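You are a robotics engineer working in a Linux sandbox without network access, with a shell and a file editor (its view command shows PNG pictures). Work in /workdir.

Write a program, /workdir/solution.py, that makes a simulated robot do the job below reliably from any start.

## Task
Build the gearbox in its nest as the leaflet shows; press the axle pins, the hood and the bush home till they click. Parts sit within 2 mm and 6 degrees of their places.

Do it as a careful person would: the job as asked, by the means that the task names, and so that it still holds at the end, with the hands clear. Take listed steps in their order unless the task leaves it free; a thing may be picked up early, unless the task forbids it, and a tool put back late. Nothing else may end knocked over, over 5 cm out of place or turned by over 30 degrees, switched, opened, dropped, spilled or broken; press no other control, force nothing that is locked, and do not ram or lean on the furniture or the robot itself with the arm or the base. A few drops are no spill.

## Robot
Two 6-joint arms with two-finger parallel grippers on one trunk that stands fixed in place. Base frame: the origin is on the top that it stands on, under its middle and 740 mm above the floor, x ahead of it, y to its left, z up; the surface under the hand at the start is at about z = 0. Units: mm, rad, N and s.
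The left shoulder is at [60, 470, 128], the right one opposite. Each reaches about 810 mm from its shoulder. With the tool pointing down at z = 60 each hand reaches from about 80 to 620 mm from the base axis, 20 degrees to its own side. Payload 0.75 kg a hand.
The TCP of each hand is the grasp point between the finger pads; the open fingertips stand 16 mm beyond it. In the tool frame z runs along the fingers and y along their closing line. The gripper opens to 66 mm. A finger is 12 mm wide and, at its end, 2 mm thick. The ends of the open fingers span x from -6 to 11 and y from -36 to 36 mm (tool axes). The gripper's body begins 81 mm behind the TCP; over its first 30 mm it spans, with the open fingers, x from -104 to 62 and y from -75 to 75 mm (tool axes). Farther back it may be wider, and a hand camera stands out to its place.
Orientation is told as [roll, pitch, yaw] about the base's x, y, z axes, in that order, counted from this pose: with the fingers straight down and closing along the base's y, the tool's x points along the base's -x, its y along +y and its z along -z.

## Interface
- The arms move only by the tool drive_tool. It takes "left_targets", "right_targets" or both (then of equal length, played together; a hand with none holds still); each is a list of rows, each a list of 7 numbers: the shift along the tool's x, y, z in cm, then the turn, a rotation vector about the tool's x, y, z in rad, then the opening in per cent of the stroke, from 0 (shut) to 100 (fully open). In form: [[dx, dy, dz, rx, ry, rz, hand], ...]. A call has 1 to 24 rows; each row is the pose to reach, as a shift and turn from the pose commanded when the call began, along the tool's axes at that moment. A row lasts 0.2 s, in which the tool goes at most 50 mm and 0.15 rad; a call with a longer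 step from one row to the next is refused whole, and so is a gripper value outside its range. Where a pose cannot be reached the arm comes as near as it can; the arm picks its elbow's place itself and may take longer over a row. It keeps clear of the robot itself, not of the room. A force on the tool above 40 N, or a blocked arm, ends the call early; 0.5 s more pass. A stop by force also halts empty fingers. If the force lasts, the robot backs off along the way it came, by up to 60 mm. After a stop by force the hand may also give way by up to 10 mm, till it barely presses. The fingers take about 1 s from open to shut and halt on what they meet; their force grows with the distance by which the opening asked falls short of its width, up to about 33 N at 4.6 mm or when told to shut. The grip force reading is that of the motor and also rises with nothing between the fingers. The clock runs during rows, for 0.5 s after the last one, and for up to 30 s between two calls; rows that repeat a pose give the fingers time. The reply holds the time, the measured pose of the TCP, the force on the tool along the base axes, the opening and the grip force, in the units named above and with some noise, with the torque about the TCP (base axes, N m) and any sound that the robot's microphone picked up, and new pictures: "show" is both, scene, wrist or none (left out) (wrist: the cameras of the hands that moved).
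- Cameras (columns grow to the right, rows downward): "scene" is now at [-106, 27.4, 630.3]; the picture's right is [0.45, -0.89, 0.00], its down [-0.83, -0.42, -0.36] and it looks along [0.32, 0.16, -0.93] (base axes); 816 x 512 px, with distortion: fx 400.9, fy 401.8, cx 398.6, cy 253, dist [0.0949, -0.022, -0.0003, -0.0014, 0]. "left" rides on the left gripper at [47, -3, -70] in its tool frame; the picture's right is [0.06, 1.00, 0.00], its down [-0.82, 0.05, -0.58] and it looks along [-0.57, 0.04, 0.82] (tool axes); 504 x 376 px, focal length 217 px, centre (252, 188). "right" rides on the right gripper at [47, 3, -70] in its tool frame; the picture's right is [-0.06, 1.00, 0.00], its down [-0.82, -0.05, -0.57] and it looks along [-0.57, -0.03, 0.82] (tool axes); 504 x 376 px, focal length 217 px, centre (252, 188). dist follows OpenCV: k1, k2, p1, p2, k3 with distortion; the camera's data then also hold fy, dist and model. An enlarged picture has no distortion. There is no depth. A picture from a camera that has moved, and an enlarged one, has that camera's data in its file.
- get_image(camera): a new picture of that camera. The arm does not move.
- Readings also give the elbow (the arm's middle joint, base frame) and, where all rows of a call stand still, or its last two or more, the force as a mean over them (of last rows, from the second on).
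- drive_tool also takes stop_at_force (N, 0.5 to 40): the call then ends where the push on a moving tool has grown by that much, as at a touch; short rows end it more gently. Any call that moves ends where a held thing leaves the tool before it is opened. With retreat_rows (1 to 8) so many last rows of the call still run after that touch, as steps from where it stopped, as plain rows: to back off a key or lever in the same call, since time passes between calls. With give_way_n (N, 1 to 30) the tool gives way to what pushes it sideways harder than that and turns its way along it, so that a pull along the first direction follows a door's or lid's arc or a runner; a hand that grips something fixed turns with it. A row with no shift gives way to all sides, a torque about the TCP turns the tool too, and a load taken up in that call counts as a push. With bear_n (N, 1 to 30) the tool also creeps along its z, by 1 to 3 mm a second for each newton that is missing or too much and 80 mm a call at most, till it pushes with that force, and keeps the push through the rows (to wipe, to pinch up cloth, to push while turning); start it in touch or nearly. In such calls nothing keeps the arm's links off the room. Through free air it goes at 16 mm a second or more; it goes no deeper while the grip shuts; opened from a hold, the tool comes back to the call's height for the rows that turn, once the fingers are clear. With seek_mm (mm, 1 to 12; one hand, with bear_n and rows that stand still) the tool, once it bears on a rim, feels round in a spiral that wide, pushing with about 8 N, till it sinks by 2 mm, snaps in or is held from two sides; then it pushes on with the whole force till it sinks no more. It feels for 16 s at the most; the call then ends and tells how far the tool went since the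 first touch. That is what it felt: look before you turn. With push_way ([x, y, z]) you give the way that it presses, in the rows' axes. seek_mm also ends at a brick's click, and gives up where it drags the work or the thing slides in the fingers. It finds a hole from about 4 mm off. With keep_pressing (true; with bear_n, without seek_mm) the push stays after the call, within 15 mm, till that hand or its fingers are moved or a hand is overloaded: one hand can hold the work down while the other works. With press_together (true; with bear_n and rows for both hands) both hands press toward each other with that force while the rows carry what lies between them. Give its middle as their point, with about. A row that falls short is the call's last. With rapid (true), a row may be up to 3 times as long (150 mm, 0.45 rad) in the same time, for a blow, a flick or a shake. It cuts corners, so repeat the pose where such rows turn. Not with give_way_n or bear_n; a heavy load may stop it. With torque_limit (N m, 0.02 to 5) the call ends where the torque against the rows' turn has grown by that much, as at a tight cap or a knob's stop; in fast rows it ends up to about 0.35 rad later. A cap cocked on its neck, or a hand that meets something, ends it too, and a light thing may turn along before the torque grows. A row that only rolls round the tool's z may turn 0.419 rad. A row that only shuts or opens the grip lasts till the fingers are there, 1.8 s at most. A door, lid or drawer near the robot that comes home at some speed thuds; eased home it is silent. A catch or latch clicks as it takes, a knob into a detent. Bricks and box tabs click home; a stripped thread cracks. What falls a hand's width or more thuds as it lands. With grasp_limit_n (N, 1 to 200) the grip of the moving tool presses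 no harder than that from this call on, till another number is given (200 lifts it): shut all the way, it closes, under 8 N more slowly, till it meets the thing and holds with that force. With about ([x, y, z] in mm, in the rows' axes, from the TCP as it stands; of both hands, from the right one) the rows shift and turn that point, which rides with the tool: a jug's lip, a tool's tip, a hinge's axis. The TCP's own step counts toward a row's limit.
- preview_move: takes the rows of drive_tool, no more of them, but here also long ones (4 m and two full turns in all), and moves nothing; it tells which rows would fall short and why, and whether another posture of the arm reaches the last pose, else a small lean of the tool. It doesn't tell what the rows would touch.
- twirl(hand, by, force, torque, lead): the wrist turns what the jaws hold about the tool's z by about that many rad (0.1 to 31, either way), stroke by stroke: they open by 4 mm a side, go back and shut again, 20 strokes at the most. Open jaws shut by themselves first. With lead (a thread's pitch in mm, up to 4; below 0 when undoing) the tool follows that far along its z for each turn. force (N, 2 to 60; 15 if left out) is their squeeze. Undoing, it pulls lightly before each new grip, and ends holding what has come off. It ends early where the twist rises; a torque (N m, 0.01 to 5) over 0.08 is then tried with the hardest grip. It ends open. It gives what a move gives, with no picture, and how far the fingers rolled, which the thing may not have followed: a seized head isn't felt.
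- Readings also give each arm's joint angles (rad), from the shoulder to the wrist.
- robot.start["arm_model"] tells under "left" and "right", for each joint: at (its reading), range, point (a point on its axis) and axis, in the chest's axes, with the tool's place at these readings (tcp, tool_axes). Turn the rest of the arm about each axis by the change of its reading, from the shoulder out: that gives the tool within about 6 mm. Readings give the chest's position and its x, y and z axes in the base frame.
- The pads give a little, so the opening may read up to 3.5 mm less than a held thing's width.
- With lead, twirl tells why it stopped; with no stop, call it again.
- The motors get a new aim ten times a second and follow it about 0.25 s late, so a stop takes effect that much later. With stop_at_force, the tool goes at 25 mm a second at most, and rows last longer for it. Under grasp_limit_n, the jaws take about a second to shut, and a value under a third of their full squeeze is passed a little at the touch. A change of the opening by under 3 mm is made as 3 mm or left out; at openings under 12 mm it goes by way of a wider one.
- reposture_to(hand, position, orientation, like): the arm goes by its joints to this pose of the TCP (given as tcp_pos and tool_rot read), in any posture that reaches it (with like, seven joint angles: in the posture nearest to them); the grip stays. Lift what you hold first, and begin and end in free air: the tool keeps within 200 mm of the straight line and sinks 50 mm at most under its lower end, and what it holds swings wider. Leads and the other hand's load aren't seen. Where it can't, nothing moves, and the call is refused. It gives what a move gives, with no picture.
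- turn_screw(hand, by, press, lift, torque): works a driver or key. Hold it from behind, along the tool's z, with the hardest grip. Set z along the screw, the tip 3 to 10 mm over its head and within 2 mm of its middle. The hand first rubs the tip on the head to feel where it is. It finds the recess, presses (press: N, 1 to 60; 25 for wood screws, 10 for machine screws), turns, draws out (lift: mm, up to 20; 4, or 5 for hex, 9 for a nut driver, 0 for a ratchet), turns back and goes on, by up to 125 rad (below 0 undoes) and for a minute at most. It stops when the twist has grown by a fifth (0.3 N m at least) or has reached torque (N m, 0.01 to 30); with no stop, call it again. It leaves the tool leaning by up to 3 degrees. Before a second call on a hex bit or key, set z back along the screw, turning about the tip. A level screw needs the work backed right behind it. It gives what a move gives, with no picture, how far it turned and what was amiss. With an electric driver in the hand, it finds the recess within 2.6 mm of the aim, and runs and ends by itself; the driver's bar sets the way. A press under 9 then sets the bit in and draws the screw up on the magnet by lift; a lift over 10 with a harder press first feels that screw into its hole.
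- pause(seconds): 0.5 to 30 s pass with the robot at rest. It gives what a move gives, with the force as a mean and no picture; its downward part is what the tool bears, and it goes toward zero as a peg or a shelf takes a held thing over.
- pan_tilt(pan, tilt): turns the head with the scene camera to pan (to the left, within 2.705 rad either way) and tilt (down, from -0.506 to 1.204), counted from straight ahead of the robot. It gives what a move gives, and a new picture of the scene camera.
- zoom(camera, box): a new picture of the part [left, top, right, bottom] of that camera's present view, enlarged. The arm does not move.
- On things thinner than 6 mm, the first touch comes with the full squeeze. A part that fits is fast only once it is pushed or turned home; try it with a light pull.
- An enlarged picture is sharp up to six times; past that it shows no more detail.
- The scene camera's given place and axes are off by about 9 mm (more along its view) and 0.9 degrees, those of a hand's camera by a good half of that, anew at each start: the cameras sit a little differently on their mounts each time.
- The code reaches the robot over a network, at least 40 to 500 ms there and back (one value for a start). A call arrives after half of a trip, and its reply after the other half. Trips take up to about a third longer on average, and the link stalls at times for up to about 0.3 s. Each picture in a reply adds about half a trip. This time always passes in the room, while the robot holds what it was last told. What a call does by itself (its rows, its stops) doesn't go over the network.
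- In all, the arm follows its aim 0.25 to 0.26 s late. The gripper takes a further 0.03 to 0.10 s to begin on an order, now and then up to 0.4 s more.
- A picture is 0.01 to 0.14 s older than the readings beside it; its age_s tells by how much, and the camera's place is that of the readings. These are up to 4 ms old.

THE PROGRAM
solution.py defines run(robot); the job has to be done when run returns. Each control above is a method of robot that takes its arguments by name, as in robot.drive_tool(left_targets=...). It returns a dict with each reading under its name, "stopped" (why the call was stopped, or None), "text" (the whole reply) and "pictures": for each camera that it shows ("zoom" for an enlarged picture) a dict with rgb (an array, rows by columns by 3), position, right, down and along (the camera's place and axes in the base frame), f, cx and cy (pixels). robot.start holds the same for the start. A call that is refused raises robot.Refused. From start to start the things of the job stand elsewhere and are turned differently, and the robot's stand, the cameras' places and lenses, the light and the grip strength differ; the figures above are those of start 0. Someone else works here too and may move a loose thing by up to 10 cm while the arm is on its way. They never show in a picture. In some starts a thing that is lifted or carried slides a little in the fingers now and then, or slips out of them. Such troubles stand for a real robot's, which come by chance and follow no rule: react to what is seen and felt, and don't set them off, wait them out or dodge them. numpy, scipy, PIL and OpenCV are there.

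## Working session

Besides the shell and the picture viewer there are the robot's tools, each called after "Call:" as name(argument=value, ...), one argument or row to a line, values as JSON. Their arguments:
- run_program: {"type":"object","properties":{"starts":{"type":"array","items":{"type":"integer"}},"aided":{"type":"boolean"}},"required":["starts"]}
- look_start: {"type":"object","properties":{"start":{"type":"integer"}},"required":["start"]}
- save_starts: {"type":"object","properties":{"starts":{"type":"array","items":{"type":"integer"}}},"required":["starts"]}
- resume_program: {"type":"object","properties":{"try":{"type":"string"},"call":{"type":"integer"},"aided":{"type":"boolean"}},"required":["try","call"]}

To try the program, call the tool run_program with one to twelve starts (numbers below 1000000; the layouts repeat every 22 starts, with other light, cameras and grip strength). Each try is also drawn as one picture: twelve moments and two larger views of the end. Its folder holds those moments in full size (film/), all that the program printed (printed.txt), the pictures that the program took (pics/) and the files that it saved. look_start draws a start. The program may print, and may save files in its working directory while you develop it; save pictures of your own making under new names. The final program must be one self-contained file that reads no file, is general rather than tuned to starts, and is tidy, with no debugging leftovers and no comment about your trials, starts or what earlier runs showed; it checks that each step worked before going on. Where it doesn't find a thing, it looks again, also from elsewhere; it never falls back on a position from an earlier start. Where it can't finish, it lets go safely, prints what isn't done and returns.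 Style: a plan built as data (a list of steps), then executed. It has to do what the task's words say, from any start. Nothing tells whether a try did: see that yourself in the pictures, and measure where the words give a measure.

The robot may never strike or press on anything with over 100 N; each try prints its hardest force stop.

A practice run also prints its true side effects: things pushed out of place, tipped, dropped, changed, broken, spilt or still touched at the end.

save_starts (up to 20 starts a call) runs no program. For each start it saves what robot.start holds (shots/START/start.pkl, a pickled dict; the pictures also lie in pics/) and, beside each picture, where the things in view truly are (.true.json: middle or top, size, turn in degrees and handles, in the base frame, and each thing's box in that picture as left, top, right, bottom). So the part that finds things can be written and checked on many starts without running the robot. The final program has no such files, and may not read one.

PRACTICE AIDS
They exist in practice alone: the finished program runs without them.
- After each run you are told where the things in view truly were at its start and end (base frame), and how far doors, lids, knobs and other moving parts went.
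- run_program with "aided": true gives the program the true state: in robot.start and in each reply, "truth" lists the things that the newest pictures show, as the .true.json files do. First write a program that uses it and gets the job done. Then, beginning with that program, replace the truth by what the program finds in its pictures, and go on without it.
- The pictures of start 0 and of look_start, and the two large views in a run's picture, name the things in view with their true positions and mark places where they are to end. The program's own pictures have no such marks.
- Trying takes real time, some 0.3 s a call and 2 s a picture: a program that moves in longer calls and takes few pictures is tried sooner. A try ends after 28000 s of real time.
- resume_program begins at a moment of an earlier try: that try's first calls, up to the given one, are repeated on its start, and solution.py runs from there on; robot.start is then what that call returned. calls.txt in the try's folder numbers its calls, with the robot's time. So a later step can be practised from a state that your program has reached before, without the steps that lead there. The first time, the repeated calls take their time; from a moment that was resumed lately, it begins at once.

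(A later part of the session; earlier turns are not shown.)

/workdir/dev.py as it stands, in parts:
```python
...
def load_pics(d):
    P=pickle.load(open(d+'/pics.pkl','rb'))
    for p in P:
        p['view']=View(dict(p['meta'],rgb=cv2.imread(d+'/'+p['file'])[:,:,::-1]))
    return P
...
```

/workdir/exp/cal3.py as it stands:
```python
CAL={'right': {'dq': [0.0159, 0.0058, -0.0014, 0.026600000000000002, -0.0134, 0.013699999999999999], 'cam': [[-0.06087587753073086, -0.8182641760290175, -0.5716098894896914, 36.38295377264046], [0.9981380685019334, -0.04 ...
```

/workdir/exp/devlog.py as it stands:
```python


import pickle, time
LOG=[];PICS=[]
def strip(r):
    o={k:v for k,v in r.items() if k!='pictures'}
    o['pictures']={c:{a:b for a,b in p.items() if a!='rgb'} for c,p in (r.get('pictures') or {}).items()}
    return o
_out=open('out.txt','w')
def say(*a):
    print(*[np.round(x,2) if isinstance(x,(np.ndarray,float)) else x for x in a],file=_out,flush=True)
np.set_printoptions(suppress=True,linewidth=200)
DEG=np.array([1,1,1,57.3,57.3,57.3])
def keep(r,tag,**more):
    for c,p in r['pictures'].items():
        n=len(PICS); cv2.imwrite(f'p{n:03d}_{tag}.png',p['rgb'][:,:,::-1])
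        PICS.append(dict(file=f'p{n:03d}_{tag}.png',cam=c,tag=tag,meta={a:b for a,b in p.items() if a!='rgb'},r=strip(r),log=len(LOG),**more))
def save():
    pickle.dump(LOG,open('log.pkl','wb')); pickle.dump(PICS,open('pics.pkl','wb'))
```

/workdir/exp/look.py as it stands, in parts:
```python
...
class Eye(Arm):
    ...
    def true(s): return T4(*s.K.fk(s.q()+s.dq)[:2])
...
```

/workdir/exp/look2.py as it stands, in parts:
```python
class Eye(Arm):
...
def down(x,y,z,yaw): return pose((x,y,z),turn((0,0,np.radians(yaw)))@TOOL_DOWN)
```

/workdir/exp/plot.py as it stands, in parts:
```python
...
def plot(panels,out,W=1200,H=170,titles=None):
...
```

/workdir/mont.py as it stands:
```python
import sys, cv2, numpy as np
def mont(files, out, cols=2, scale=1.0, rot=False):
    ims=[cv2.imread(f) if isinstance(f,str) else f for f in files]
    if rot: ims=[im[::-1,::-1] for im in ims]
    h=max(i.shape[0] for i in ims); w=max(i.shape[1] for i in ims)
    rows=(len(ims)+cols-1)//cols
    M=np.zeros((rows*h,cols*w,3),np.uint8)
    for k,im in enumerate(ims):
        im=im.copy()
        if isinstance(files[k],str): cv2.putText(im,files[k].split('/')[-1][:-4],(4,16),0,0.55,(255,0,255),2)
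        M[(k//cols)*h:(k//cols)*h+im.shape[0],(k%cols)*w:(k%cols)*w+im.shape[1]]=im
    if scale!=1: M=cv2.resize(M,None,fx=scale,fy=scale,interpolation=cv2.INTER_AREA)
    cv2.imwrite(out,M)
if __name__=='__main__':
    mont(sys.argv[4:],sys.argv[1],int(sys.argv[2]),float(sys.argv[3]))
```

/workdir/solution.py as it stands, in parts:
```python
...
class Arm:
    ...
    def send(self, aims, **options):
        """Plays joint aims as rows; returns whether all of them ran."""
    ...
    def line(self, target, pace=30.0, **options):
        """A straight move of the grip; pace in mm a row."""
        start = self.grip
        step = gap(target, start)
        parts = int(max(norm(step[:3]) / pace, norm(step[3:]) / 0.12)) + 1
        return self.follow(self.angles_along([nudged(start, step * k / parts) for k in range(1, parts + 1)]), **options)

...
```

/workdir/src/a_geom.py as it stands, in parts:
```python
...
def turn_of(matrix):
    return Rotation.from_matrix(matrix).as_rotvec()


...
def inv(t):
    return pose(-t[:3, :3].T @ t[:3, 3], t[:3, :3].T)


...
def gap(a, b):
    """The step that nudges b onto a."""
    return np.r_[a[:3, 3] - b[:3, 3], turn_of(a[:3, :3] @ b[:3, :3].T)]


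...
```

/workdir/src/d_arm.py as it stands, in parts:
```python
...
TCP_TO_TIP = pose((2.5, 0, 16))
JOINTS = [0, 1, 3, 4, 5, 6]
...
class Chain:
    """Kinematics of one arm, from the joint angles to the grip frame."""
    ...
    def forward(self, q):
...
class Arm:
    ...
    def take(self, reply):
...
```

```bash
cd /workdir && cat > exp/e5.py <<'E'
def run(robot):
  try:
    A=Eye(robot,'right')
    A.line(down(120,0,80,90))
    P=np.array([3.6,23,9.5,2.6,4.5,2.3])*1e-3
    q0=A.aim.copy()
    def rec(tag,**k): LOG.append(dict(tag=tag,aim=A.aim.copy(),q=A.q.copy(),raw=np.array(A.reply['right_joint angles']),t=A.reply['clock'],f=A.force,**k))
    for name,w in (('all',np.maximum(P/5,1e-3)),('j5',np.eye(6)[4]*1e-3),('j3',np.eye(6)[2]*1.5e-3)):
        for d in [1]*12+[-1]*22+[1]*18+[-8]:
            A.send([A.aim+d*w]); rec(name)
    rng=np.random.default_rng(0)
    for mode,(hi,lo,n,rep) in enumerate([(1.6,0.6,22,1),(2.5,0.6,22,1),(1.5,0.7,11,2)]):
        for k in range(10):
            qs=q0+rng.uniform(-1,1,6)*0.012
            amps=np.repeat(np.linspace(hi,lo,n)*(-1.0)**np.arange(n),rep)
            A.send([qs+a*P for a in amps]+[qs]); rec('dither%d'%mode)
  finally: save()
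E
cat > build <<'E'
#!/bin/bash
cd /workdir; cat src/*.py "$@" > solution.py; python3 -m py_compile solution.py
E
chmod +x build; ./build exp/devlog.py exp/cal3.py exp/look2.py exp/e5.py
```

```text
(no output)
```

Call:
run_program(
  starts=[3],
  aided=true,
)

```text
start 3: the program ran to its end; ended at 341 s after 207 calls; force stops 0; side effects: none; picture: runs/011_start3/film.png
truly, at the start (base frame, mm): gear housing middle [64.0, -153.0, 20.0], turned -16.0 degrees; white gear middle [179.0, 237.0, 18.0], turned 89.0 degrees; yellow gear middle [180.0, 297.0, 18.0], turned 89.0 degrees; red gear middle [179.0, 177.0, 18.0], turned 89.0 degrees; output gear middle [235.0, 41.0, 10.0], turned -130.0 degrees; worm motor middle [265.0, -186.0, 8.0], turned -15.0 degrees; motor driver board middle [179.0, -360.0, 7.0], turned 15.0 degrees; gearbox hood middle [-48.0, 186.0, 10.0], turned 37.0 degrees; output bush middle [306.0, -284.0, 6.0], turned -47.0 degrees; gear parts board middle [134.0, 237.0, 9.0], turned 89.0 degrees; housing parts board middle [100.0, -220.0, 6.0], turned 85.0 degrees
truly, at the end (base frame, mm): gear housing middle [64.0, -153.0, 20.0], turned -16.0 degrees; white gear middle [179.0, 237.0, 18.0], turned 89.0 degrees; yellow gear middle [180.0, 297.0, 18.0], turned 89.0 degrees; red gear middle [179.0, 177.0, 18.0], turned 89.0 degrees; output gear middle [235.0, 41.0, 10.0], turned -130.0 degrees; worm motor middle [265.0, -186.0, 8.0], turned -15.0 degrees; motor driver board middle [179.0, -360.0, 7.0], turned 15.0 degrees; axle pin middle [99.0, 167.0, 17.0], turned 89.0 degrees; axle pin middle [99.0, 202.0, 17.0], turned 89.0 degrees; axle pin middle [99.0, 237.0, 17.0], turned 89.0 degrees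; gearbox hood middle [-48.0, 186.0, 10.0], turned 37.0 degrees; housing parts board middle [100.0, -220.0, 6.0], turned 85.0 degrees; gear parts board middle [134.0, 237.0, 9.0], turned 89.0 degrees; gearbox leaflet middle [-173.0, -152.0, 133.0], turned 88.0 degrees
```

```bash
cd /workdir && cat > exp/t.py <<'E'
from dev import *
L=pickle.load(open('runs/011_start3/log.pkl','rb'))
def ser(tag): 
    S=[l for l in L if l['tag']==tag]; return np.array([l['aim'] for l in S])*1e3,np.array([l['q'] for l in S])*1e3,np.array([l['raw'] for l in S])[:,JOINTS]*1e3
a,q,raw=ser('all'); pan=[[a[:,j]-a[0,j],q[:,j]-a[0,j],raw[:,j]-a[0,j]] for j in range(6)]
a5,q5,r5=ser('j5'); pan.append([a5[:,4]-a5[0,4],q5[:,4]-a5[0,4],r5[:,4]-a5[0,4]])
a5,q5,r5=ser('j3'); pan.append([a5[:,2]-a5[0,2],q5[:,2]-a5[0,2],r5[:,2]-a5[0,2]])
plot(pan,'v/a.png',titles=['j1','j2','j3','j4','j5','j6','j5 alone','j3 alone'])
for m in range(3):
    a,q,_=ser('dither%d'%m); e=q-a; print(m,e.mean(0),e.std(0))
print(np.diff([l['t'] for l in L])[[5,6,7,-25,-15,-3]])
E
./r exp/t.py
```

```text
0 [ 1.4  16.74 -6.89 -7.94 -1.68  8.43] [2.18 3.07 5.39 1.48 3.49 3.75]
1 [ 3.93 22.86 -7.04 -7.63 -0.82 10.61] [2.13 6.36 4.69 1.48 2.94 3.25]
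2 [ 4.27 16.74 -3.46 -6.64  0.76 10.59] [1.7  3.34 5.52 1.24 3.67 2.5 ]
[0.9 0.9 0.9 6.4 8.2 5.3]
```

View /workdir/v/a.png

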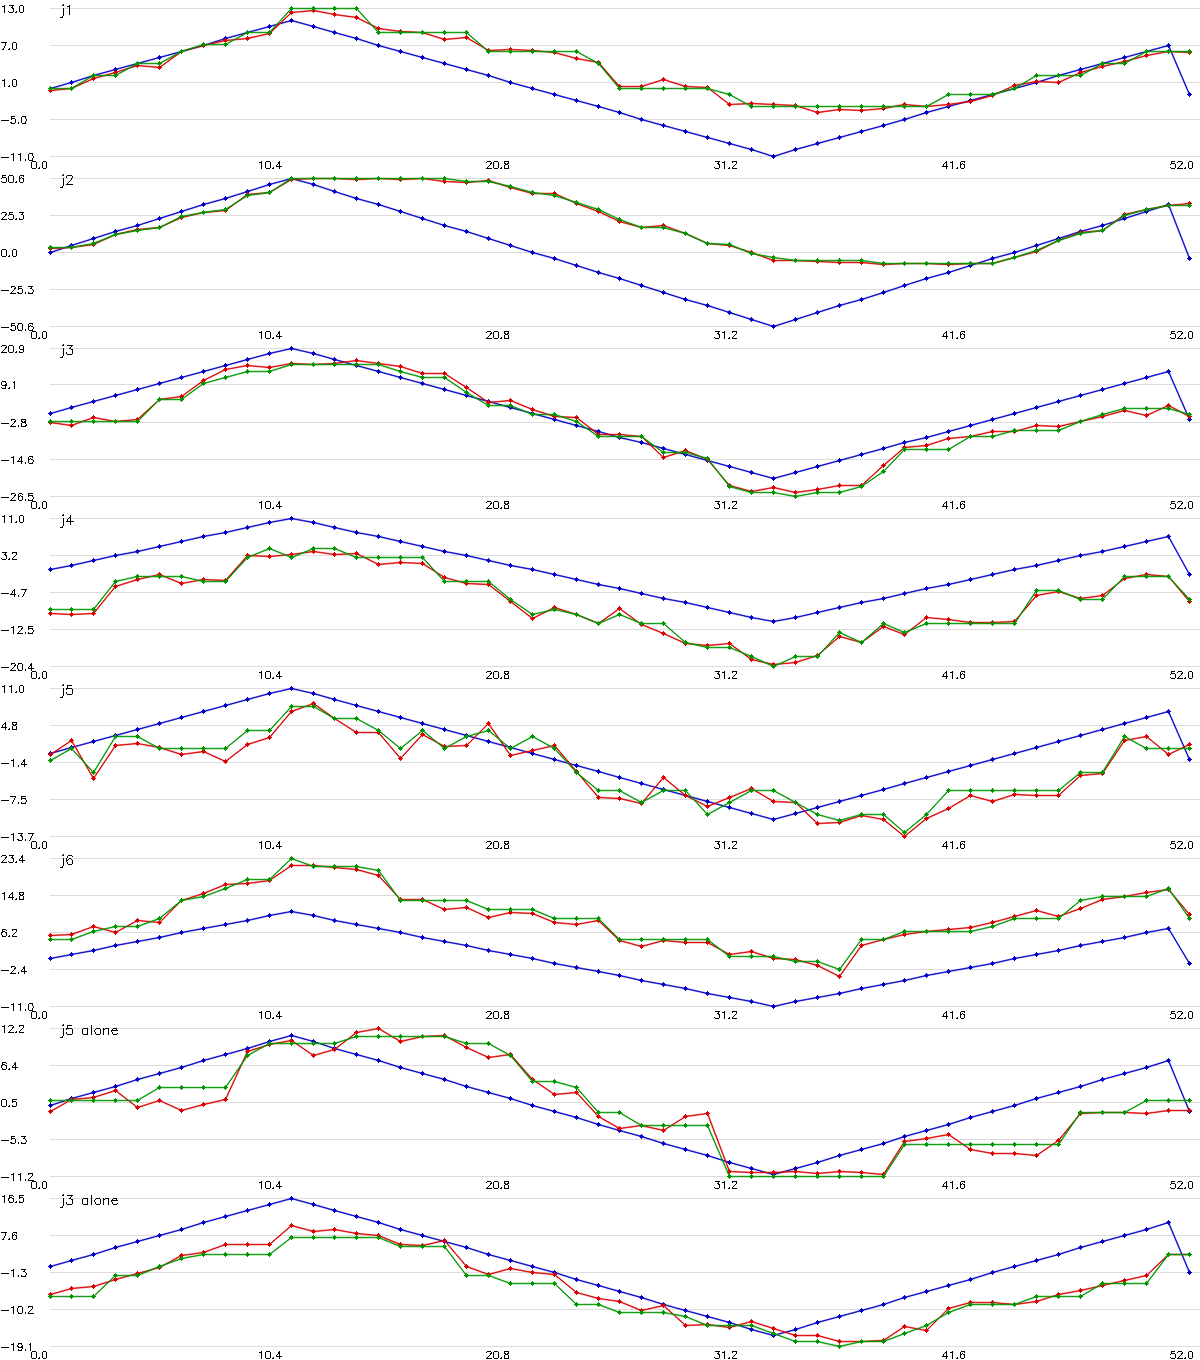

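```bash
cd /workdir && cat > exp/t.py <<'E'
from dev import *
L=pickle.load(open('runs/011_start3/log.pkl','rb'))
st=pickle.load(open('shots/3/start.pkl','rb'))
ch=Chain(st['arm_model']['right'],np.array(st['chest position']))
S=[l for l in L if l['tag']=='j5']
T0=ch.forward(S[0]['q'])[0]@inv(TCP_TO_TIP); A0=ch.forward(S[0]['aim'])[0]@inv(TCP_TO_TIP)
for l in S:
    T=ch.forward(l['q'])[0]@inv(TCP_TO_TIP); A=ch.forward(l['aim'])[0]@inv(TCP_TO_TIP)
    print(round((l['aim'][4]-S[0]['aim'][4])*1e3),gap(A,A0)[1].round(1),((l['raw']-S[0]['raw'])[JOINTS]*1e3).round().astype(int),(gap(T,T0)*[1,1,1,1e3,1e3,1e3]).round(1),l['f'])
E
./r exp/t.py
```

```text
0 0.0 [0 0 0 0 0 0] [0. 0. 0. 0. 0. 0.] [-0.5 -1.5 -4.8]
1 -0.2 [0 0 0 0 0 0] [ 0.1  0.2  0.5  0.  -0.  -1. ] [-1.3 -3.5 -5.4]
2 -0.4 [0 0 0 0 0 0] [ 0.1  0.5  1.   1.  -2.  -0.9] [-0.3  1.4 -4.9]
3 -0.6 [ 0 -1 -1  0  0  0] [ 0.2  0.6  1.3  1.  -2.  -0.9] [ 1.1  0.8 -3.8]
4 -0.8 [ 0 -1 -1  0  0  0] [ 0.5  0.6  1.3  3.  -2.  -0.9] [ 0.4  2.6 -3.2]
5 -1.0 [ 0 -1 -1  0  2  0] [ 0.6  0.7  1.6  3.  -2.  -0.9] [ 0.4  2.1 -3.9]
6 -1.2 [ 0 -1 -1  0  2  0] [ 0.4  0.8  2.   5.  -2.  -0.9] [ 0.1  6.3 -3.3]
7 -1.4 [ 0 -3 -1  0  2  0] [ 0.5  0.8  2.3  5.  -2.  -0.9] [ 0.1  3.5 -3.2]
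8 -1.6 [ 0 -3 -3  0  2  0] [ 0.5  0.9  2.5  5.  -2.  -0.9] [ 0.2  3.6 -2.7]
9 -1.8 [ 0 -3 -3 -2  7  0] [ 0.5 -0.1  3.  -1.  -2.  -0.9] [-0.2  0.5 -4. ]
10 -2.0 [-2 -3 -3 -2  9  0] [ 0.6  0.   3.3 -1.  -2.  -0.9] [-1.2  1.5 -4.8]
11 -2.2 [-2 -3 -3 -2  9  0] [ 0.7  0.   3.5 -1.  -2.  -0.9] [-0.5  3.5 -3.1]
10 -2.0 [-2 -5 -3 -2  9  0] [ 0.7  0.1  3.6  1.  -2.  -0.9] [-0.5  4.  -3.2]
9 -1.8 [-2 -5 -3 -2  9  0] [ 0.8  0.1  3.9  1.  -2.  -0.9] [-0.3  3.2 -3.1]
8 -1.6 [-2 -5 -5 -2 10  0] [ 0.8 -0.2  4.1 -1.  -2.  -0.9] [-1.   0.2 -2.4]
7 -1.4 [-2 -5 -5 -2 10  0] [ 0.9 -0.4  4.5 -1.  -2.  -0.9] [ 0.3  3.9 -1.1]
6 -1.2 [-2 -5 -5 -2 10  0] [ 1.  -0.4  4.7  1.  -2.  -1.9] [-0.1  4.2 -0.8]
5 -1.0 [-2 -7 -5 -2 10  0] [ 1.1 -0.3  4.9  1.  -2.  -1.9] [ 1.5  3.6 -2.1]
4 -0.8 [-2 -7 -5 -2 10  0] [ 1.3 -0.1  4.8  1.  -2.  -1.9] [ 0.   4.4 -0.4]
3 -0.6 [-2 -7 -5 -2  9  0] [ 1.4  0.   5.   3.  -2.  -2.9] [-0.5  0.6 -1.9]
2 -0.4 [-2 -7 -5 -2  9  0] [ 1.5  0.3  5.2  5.  -2.  -2.9] [-0.1  3.5 -1.3]
1 -0.2 [-2 -7 -5 -2  7  0] [ 1.4  0.6  5.6  6.  -1.  -3. ] [0.3 5.5 0. ]
0 0.0 [-2 -7 -5 -2  3  0] [ 1.5  1.6  5.5 10.  -2.9 -2.9] [ 0.5  6.1 -0.4]
-1 0.2 [-2 -8 -5 -2  3  0] [ 1.5  1.7  5.6 12.  -2.9 -2.9] [ 1.1  6.8 -0.3]
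-2 0.4 [-2 -8 -5 -2  2  0] [ 1.5  1.7  5.7 12.  -2.9 -2.9] [ 0.6  6.3 -0.8]
-3 0.6 [-2 -8 -5 -2 -2  0] [ 1.6  2.2  5.5 15.  -2.9 -2.9] [ 0.4  6.4 -0.5]
-4 0.8 [-2 -8 -5 -2 -2  0] [ 1.7  2.4  5.7 17.  -3.9 -2.9] [0.3 3.4 0. ]
-5 1.0 [-2 -8 -5 -2 -4  0] [ 1.7  2.5  5.8 17.  -3.9 -2.9] [ 0.3  3.1 -1.3]
-6 1.2 [-2 -8 -5 -2 -4  0] [ 1.7  2.6  5.9 18.  -2.9 -2.9] [-0.4  0.8 -1.6]
-7 1.4 [-4 -8 -5 -2 -4  0] [ 1.9  2.9  6.4 18.  -2.9 -2.9] [ 0.5  1.6 -1.2]
-8 1.6 [ -4 -10  -7  -2  -4   0] [ 1.9  3.   6.5 18.  -2.9 -2.9] [ 0.3  0.8 -0.8]
-9 1.8 [ -4 -10  -5  -2 -12   0] [ 2.   4.7  6.6 27.  -4.8 -2.9] [ 0.7 10.6  0.4]
-10 2.0 [ -4 -10  -5  -2 -12   0] [ 2.1  4.6  6.6 27.  -4.8 -2.9] [0.5 9.3 0. ]
-11 2.2 [ -4 -10  -5  -2 -12   0] [ 2.1  4.6  6.6 27.  -4.8 -2.9] [0.8 7.6 0.6]
-10 2.0 [ -4 -10  -5  -2 -12   0] [ 2.1  4.5  6.7 27.  -4.8 -2.9] [1.3 8.1 0.2]
-9 1.8 [ -4 -10  -5  -2 -12   0] [ 2.1  4.4  6.7 27.  -4.8 -2.9] [ 0.7  7.1 -0.8]
-8 1.6 [ -4 -12  -3  -2 -12   0] [ 2.2  4.4  6.8 27.  -4.8 -2.9] [ 2.   7.1 -0.6]
-7 1.4 [ -4 -12  -3  -2 -12   0] [ 2.2  4.3  6.8 27.  -4.8 -2.9] [ 2.1 10.1  0.4]
-6 1.2 [ -4 -12  -3  -2 -12   0] [ 2.1  4.2  6.8 27.  -4.8 -2.9] [ 1.3  9.7 -0.4]
-5 1.0 [ -4 -12  -3  -3  -7   0] [ 2.2  3.1  7.1 22.  -6.9 -2.8] [ 0.2 -1.9 -3.8]
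-4 0.8 [ -4 -12  -3  -3  -7   0] [ 2.2  3.1  7.3 22.  -6.9 -2.8] [-0.4 -0.7 -2.6]
-3 0.6 [ -4 -12  -3  -3  -7   0] [ 2.2  3.2  7.4 22.  -6.9 -2.8] [ 1.4  0.7 -1.3]
-2 0.4 [ -4 -12  -3  -3  -7   0] [ 2.2  3.2  7.6 24.  -6.8 -2.8] [ 0.8  0.8 -1.2]
-1 0.2 [ -4 -12  -3  -3  -7   0] [ 2.2  2.9  7.6 24.  -6.8 -2.8] [ 0.5  5.8 -0.7]
0 0.0 [ -4 -13  -3  -3  -7   0] [ 2.2  2.9  7.6 24.1 -6.8 -0.8] [-0.1  5.6 -0.1]
1 -0.2 [ -4 -13  -3  -3  -7   0] [ 2.2  2.8  7.6 24.1 -6.8 -0.8] [ 2.  11.   0.6]
2 -0.4 [ -4 -13  -3  -3  -7   0] [ 2.2  2.6  7.6 22.1 -6.8 -0.8] [1.  6.5 0.1]
3 -0.6 [ -4 -13  -3   0  -2  -3] [ 1.8  2.   7.8 19.  -2.9 -0.9] [-0.4  1.6 -1.2]
4 -0.8 [ -4 -13  -3   0  -2  -3] [ 1.9  1.9  7.9 19.  -2.9 -0.9] [-0.5  2.8 -0.9]
5 -1.0 [ -4 -13  -3   0  -2  -3] [ 1.9  1.8  8.  19.  -2.9 -0.9] [-0.3  0.7 -1.5]
6 -1.2 [ -4 -13  -3  -2   0  -3] [ 2.3  1.7  8.1 19.  -4.9 -0.8] [ 0.1 -0.8 -2.1]
7 -1.4 [ -4 -13  -3  -2   0  -3] [ 2.3  1.7  8.3 19.  -4.9 -0.8] [-0.6 -0.5 -1.9]
-1 0.2 [ -4 -13  -3  -2   0  -3] [ 2.4  1.7  8.3 19.  -4.9 -0.8] [ 0.3  0.3 -0.5]
```

```bash
cd /workdir && cat > exp/e5.py <<'E'
def run(robot):
  try:
    A=Eye(robot,'right')
    A.line(down(120,0,80,90))
    def step(tag,d,rows=1):
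        r=robot.drive_tool(right_targets=[[d[0]/10,d[1]/10,d[2]/10,d[3],d[4],d[5],100]]*rows); A.take(r)
        LOG.append(dict(tag=tag,d=np.array(d),T=A.read,raw=np.array(r['right_joint angles']),t=r['clock'],f=A.force,tq=r['right_torque']))
    E=np.eye(6)
    for d in [1]*22+[-1]*22: step('roll',d*E[5]*0.001)
    for name,ax in (('lat',1),('rad',0)):
        step('x',E[ax]*5)
        for d in [1]*25: step(name,d*E[ax]*0.2)
        step('x',-E[ax]*10)
    for k in range(3):
        step('x',-E[2]*40,2); step('x',E[2]*20,2)
        for d in [1]*20: step('down%d'%k,d*E[2]*1.0)
    print(robot.preview_move(right_targets=[[0,0,1,0,0,0,100]]))
    print(robot.preview_move(right_targets=[[0,-11,1,0,0,0,100],[0,-60,1,0,0,0,100]])['text'])
  finally: save()
E
./build exp/devlog.py exp/cal3.py exp/look2.py exp/e5.py
```

```text
(no output)
```

Call:
run_program(
  starts=[3],
  aided=true,
)

```text
start 3: the program ran to its end; ended at 150 s after 167 calls; force stops 0; side effects: none; picture: runs/012_start3/film.png
truly, at the start (base frame, mm): gear housing middle [64.0, -153.0, 20.0], turned -16.0 degrees; white gear middle [179.0, 237.0, 18.0], turned 89.0 degrees; yellow gear middle [180.0, 297.0, 18.0], turned 89.0 degrees; red gear middle [179.0, 177.0, 18.0], turned 89.0 degrees; output gear middle [235.0, 41.0, 10.0], turned -130.0 degrees; worm motor middle [265.0, -186.0, 8.0], turned -15.0 degrees; motor driver board middle [179.0, -360.0, 7.0], turned 15.0 degrees; gearbox hood middle [-48.0, 186.0, 10.0], turned 37.0 degrees; output bush middle [306.0, -284.0, 6.0], turned -47.0 degrees; gear parts board middle [134.0, 237.0, 9.0], turned 89.0 degrees; housing parts board middle [100.0, -220.0, 6.0], turned 85.0 degrees
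truly, at the end (base frame, mm): gear housing middle [64.0, -153.0, 20.0], turned -16.0 degrees; white gear middle [179.0, 237.0, 18.0], turned 89.0 degrees; yellow gear middle [180.0, 297.0, 18.0], turned 89.0 degrees; red gear middle [179.0, 177.0, 18.0], turned 89.0 degrees; output gear middle [235.0, 41.0, 10.0], turned -130.0 degrees; motor driver board middle [179.0, -360.0, 7.0], turned 15.0 degrees; axle pin middle [99.0, 167.0, 17.0], turned 89.0 degrees; axle pin middle [99.0, 202.0, 17.0], turned 89.0 degrees; axle pin middle [99.0, 237.0, 17.0], turned 89.0 degrees; gearbox hood middle [-48.0, 186.0, 10.0], turned 37.0 degrees; housing parts board middle [100.0, -220.0, 6.0], turned 85.0 degrees; gear parts board middle [134.0, 237.0, 9.0], turned 89.0 degrees; gearbox leaflet middle [-173.0, -152.0, 133.0], turned 88.0 degrees
{'stopped': None, 'text': 'every row is in reach', 'every row is in reach': '', 'truth': [{'name': 'gear housing', 'centre': [64.0, -153.0, 20.0], 'size': [132.0, 58.0, 29.0], 'yaw': -16.0, 'tilt': 0, 'foot_top_z': [5.0, 34.0]}, {'name': 'white gear', 'centre': [179.0, 237.0, 18.0], 'size': [26.0, 26.0, 10.0], 'yaw': 89.0, 'tilt': 0, 'foot_top_z': [13.0, 23.0]}, {'name': 'yellow gear', 'centre': [180.0, 297.0, 18.0], 'size': [28.0, 28.0, 10.0], 'yaw': 89.0, 'tilt': 0, 'foot_top_z': [13.0, 23.0]}, {'name': 'red gear', 'centre': [179.0, 177.0, 18.0], 'size': [30.0, 30.0, 10.0], 'yaw': 89.0, 'tilt': 0, 'foot_top_z': [13.0, 23.0]}, {'name': 'output gear', 'centre': [235.0, 41.0, 10.0], 'size': [36.0, 36.0, 20.0], 'yaw': -130.0, 'tilt': 0, 'foot_top_z': [0.0, 20.0]}, {'name': 'worm motor', 'centre': [265.0, -186.0, 8.0], 'size': [44.0, 20.0, 15.0], 'yaw': -15.0, 'tilt': 0, 'foot_top_z': [0.0, 15.0]}, {'name': 'motor driver board', 'centre':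 [179.0, -360.0, 7.0], 'size': [30.0, 16.0, 13.0], 'yaw': 15.0, 'tilt': 0, 'foot_top_z': [0.0, 13.0]}, {'name': 'gearbox hood', 'centre': [-48.0, 186.0, 10.0], 'size': [132.0, 58.0, 20.0], 'yaw': 37.0, 'tilt': 0, 'foot_top_z': [0.0, 21.0]}, {'name': 'output bush', 'centre': [306.0, -284.0, 6.0], 'size': [25.0, 25.0, 11.0], 'yaw': -47.0, 'tilt': 0, 'foot_top_z': [0.0, 11.0]}, {'name': 'housing parts board', 'centre': [100.0, -220.0, 6.0], 'size': [190.0, 190.0, 12.0], 'yaw': 85.0, 'tilt': 0, 'foot_top_z': [0.0, 12.0]}, {'name': 'gear parts board', 'centre': [134.0, 237.0, 9.0], 'size': [180.0, 150.0, 17.0], 'yaw': 89.0, 'tilt': 0, 'foot_top_z': [0.0, 17.0]}, {'name': 'gearbox leaflet', 'centre': [-173.0, -152.0, 133.0], 'size': [420.0, 193.0, 265.0], 'yaw': 88.0, 'tilt': 0, 'foot_top_z': [0.0, 265.0]}], 'pictures': {}}
right hand would fall short: row 2 (row 2: the arm is stretched; short by 323.0 mm and 0.0 rad; no clear posture reaches the last pose from here)
```

```bash
cd /workdir && cat > exp/t.py <<'E'
from dev import *
L=pickle.load(open('runs/012_start3/log.pkl','rb'))
pan=[];ti=[]
for tag in('roll','lat','rad','down0','down1','down2'):
    S=[l for l in L if l['tag']==tag]
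    g=np.array([inv(S[0]['T'])@l['T'] for l in S]); p=g[:,:3,3]; r=np.array([turn_of(x[:3,:3]) for x in g])*1e3
    c=np.cumsum([l['d'] for l in S],0); c-=c[0]
    raw=np.array([l['raw'][JOINTS]-S[0]['raw'][JOINTS] for l in S])*1e3
    if tag=='roll': pan.append([c[:,5]*1e3,raw[:,5],r[:,2]]); ti.append(tag)
    else:
        pan.append(list((p-c[:,:3]).T)); ti.append(tag+' pos err x(rad) y(lat) z')
        if tag in('lat','rad','down0'): pan.append(list(raw.T)); ti.append('joints')
plot(pan,'v/a.png',titles=ti,H=150)
E
./r exp/t.py
```

```text
(no output)
```

View /workdir/v/a.png

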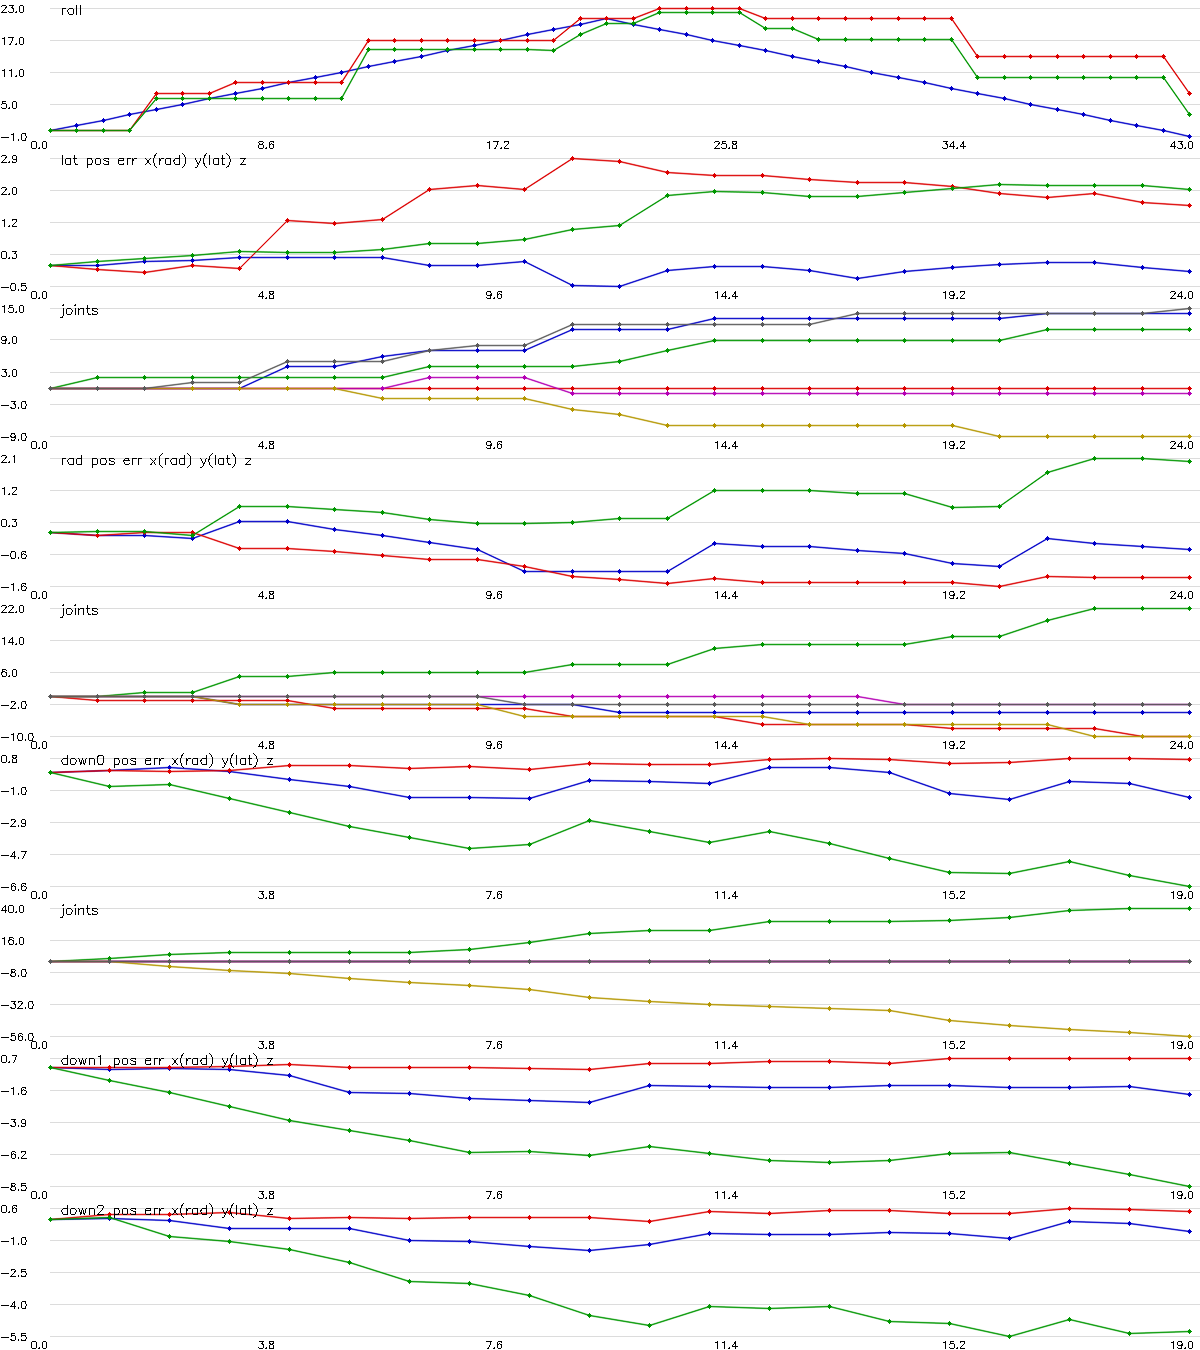

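```bash
cd /workdir && cat > exp/e5.py <<'E'
def run(robot):
  try:
    A=Eye(robot,'right')
    A.line(down(120,0,80,90))
    P=np.array([3.6,23,9.5,2.6,4.5,2.3])*1e-3
    W=np.eye(6)[5]*0.03
    def rec(tag,**k): LOG.append(dict(tag=tag,aim=A.aim.copy(),q=A.q.copy(),raw=np.array(A.reply['right_joint angles']),t=A.reply['clock'],f=A.force,**k))
    for name,w in (('j5',np.eye(6)[4]*1e-3),('j1',np.eye(6)[0]*0.6e-3),('j3',np.eye(6)[2]*1.5e-3)):
        for d in [1]*14+[-1]*26+[12]:
            a=A.aim+d*w
            A.send([a+W,a]); rec(name)
  finally: save()
E
./build exp/devlog.py exp/cal3.py exp/look2.py exp/e5.py
```

```text
(no output)
```

Call:
run_program(
  starts=[3],
)

```text
start 3: the program ran to its end; ended at 138 s after 124 calls; force stops 0; side effects: none; picture: runs/013_start3/film.png
truly, at the start (base frame, mm): gear housing middle [64.0, -153.0, 20.0], turned -16.0 degrees; white gear middle [179.0, 237.0, 18.0], turned 89.0 degrees; yellow gear middle [180.0, 297.0, 18.0], turned 89.0 degrees; red gear middle [179.0, 177.0, 18.0], turned 89.0 degrees; output gear middle [235.0, 41.0, 10.0], turned -130.0 degrees; worm motor middle [265.0, -186.0, 8.0], turned -15.0 degrees; motor driver board middle [179.0, -360.0, 7.0], turned 15.0 degrees; gearbox hood middle [-48.0, 186.0, 10.0], turned 37.0 degrees; output bush middle [306.0, -284.0, 6.0], turned -47.0 degrees; gear parts board middle [134.0, 237.0, 9.0], turned 89.0 degrees; housing parts board middle [100.0, -220.0, 6.0], turned 85.0 degrees
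truly, at the end (base frame, mm): gear housing middle [64.0, -153.0, 20.0], turned -16.0 degrees; white gear middle [179.0, 237.0, 18.0], turned 89.0 degrees; yellow gear middle [180.0, 297.0, 18.0], turned 89.0 degrees; red gear middle [179.0, 177.0, 18.0], turned 89.0 degrees; output gear middle [235.0, 41.0, 10.0], turned -130.0 degrees; worm motor middle [265.0, -186.0, 8.0], turned -15.0 degrees; motor driver board middle [179.0, -360.0, 7.0], turned 15.0 degrees; axle pin middle [99.0, 167.0, 17.0], turned 89.0 degrees; axle pin middle [99.0, 202.0, 17.0], turned 89.0 degrees; axle pin middle [99.0, 237.0, 17.0], turned 89.0 degrees; gearbox hood middle [-48.0, 186.0, 10.0], turned 37.0 degrees; housing parts board middle [100.0, -220.0, 6.0], turned 85.0 degrees; gear parts board middle [134.0, 237.0, 9.0], turned 89.0 degrees; gearbox leaflet middle [-173.0, -152.0, 133.0], turned 88.0 degrees
```

```bash
cd /workdir && cat > exp/t.py <<'E'
from dev import *
L=pickle.load(open('runs/013_start3/log.pkl','rb'))
def ser(tag): 
    S=[l for l in L if l['tag']==tag]; return np.array([l['aim'] for l in S])*1e3,np.array([l['q'] for l in S])*1e3,np.array([l['raw'] for l in S])[:,JOINTS]*1e3
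pan=[]
for tag,j in(('j5',4),('j1',0),('j3',2)):
    a,q,r=ser(tag); pan.append([a[:,j]-a[0,j],q[:,j]-a[0,j],r[:,j]-a[0,j]]); pan.append(list((r-r[0]).T))
plot(pan,'v/a.png',titles=['j5','','j1','','j3',''],H=150)
E
./r exp/t.py
```

```text
(no output)
```

View /workdir/v/a.png

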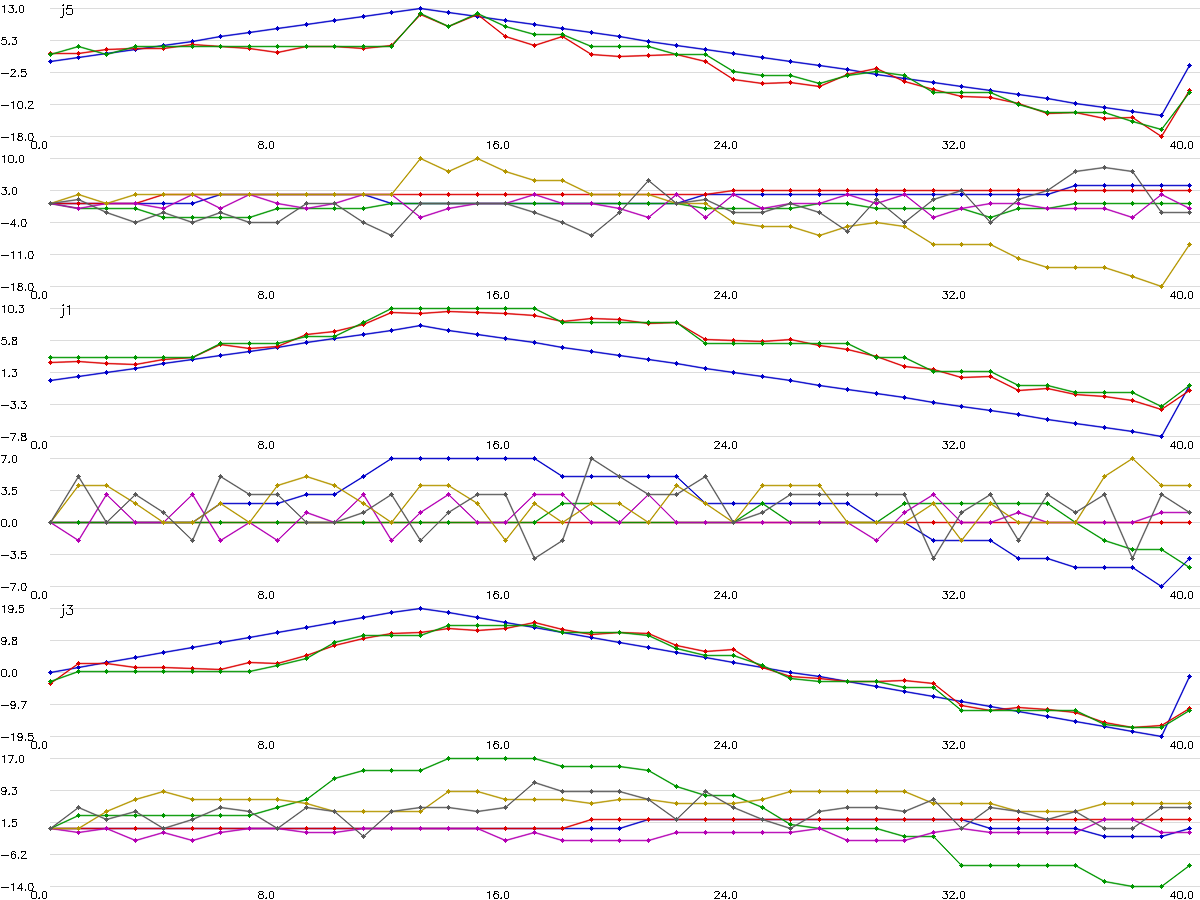

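```bash
cd /workdir && cat > exp/t.py <<'E'
from dev import *
P=load_pics('runs/010_start3')
for i in (42,43,44): print({k:v for k,v in P[i]['meta'].items()})
print(P[42]['r'])
import glob
for s in range(22):
    for f in glob.glob(f'shots/{s}/pics/*.true.json'):
        for t in json.load(open(f))['things']:
            if 'leaflet' in t['name']: print(s,t['centre'],t['yaw'])
E
./r exp/t.py | cut -c1-1500; grep -h leaflet runs/*/printed.txt | head -2 | cut -c1-100; ls shots/0 shots/0/pics
```

```text
{'position': array([128.5, -20.7, 120. ]), 'right': array([-1.  ,  0.05, -0.02]), 'down': array([0.03, 0.82, 0.57]), 'along': array([ 0.05,  0.56, -0.82]), 'f': 216.9, 'cx': 252.0, 'cy': 188.0, 'age_s': 0.042}
{'position': array([128.5, -20.7, 120. ]), 'right': array([-1.  ,  0.05, -0.02]), 'down': array([0.03, 0.82, 0.57]), 'along': array([ 0.05,  0.56, -0.82]), 'f': 867.7, 'cx': 564.0, 'cy': 680.0, 'age_s': 0.035}
{'position': array([128.5, -20.6, 120.1]), 'right': array([-1.  ,  0.05, -0.02]), 'down': array([0.03, 0.82, 0.57]), 'along': array([ 0.05,  0.56, -0.82]), 'f': 867.7, 'cx': 4.0, 'cy': 720.0, 'age_s': 0.042}
{'stopped': None, 'text': 'taken', 'taken': '', 'pictures': {'right': {'position': array([128.5, -20.7, 120. ]), 'right': array([-1.  ,  0.05, -0.02]), 'down': array([0.03, 0.82, 0.57]), 'along': array([ 0.05,  0.56, -0.82]), 'f': 216.9, 'cx': 252.0, 'cy': 188.0, 'age_s': 0.042}}}
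{'stopped': None, 'text': 'every row is in reach', 'every row is in reach': '', 'truth': [{'name': '
shots/0:
pics
start.pkl

shots/0/pics:
000_left.json
000_left.png
000_left.true.json
000_right.json
000_right.png
000_right.true.json
000_scene.json
000_scene.png
000_scene.true.json
```

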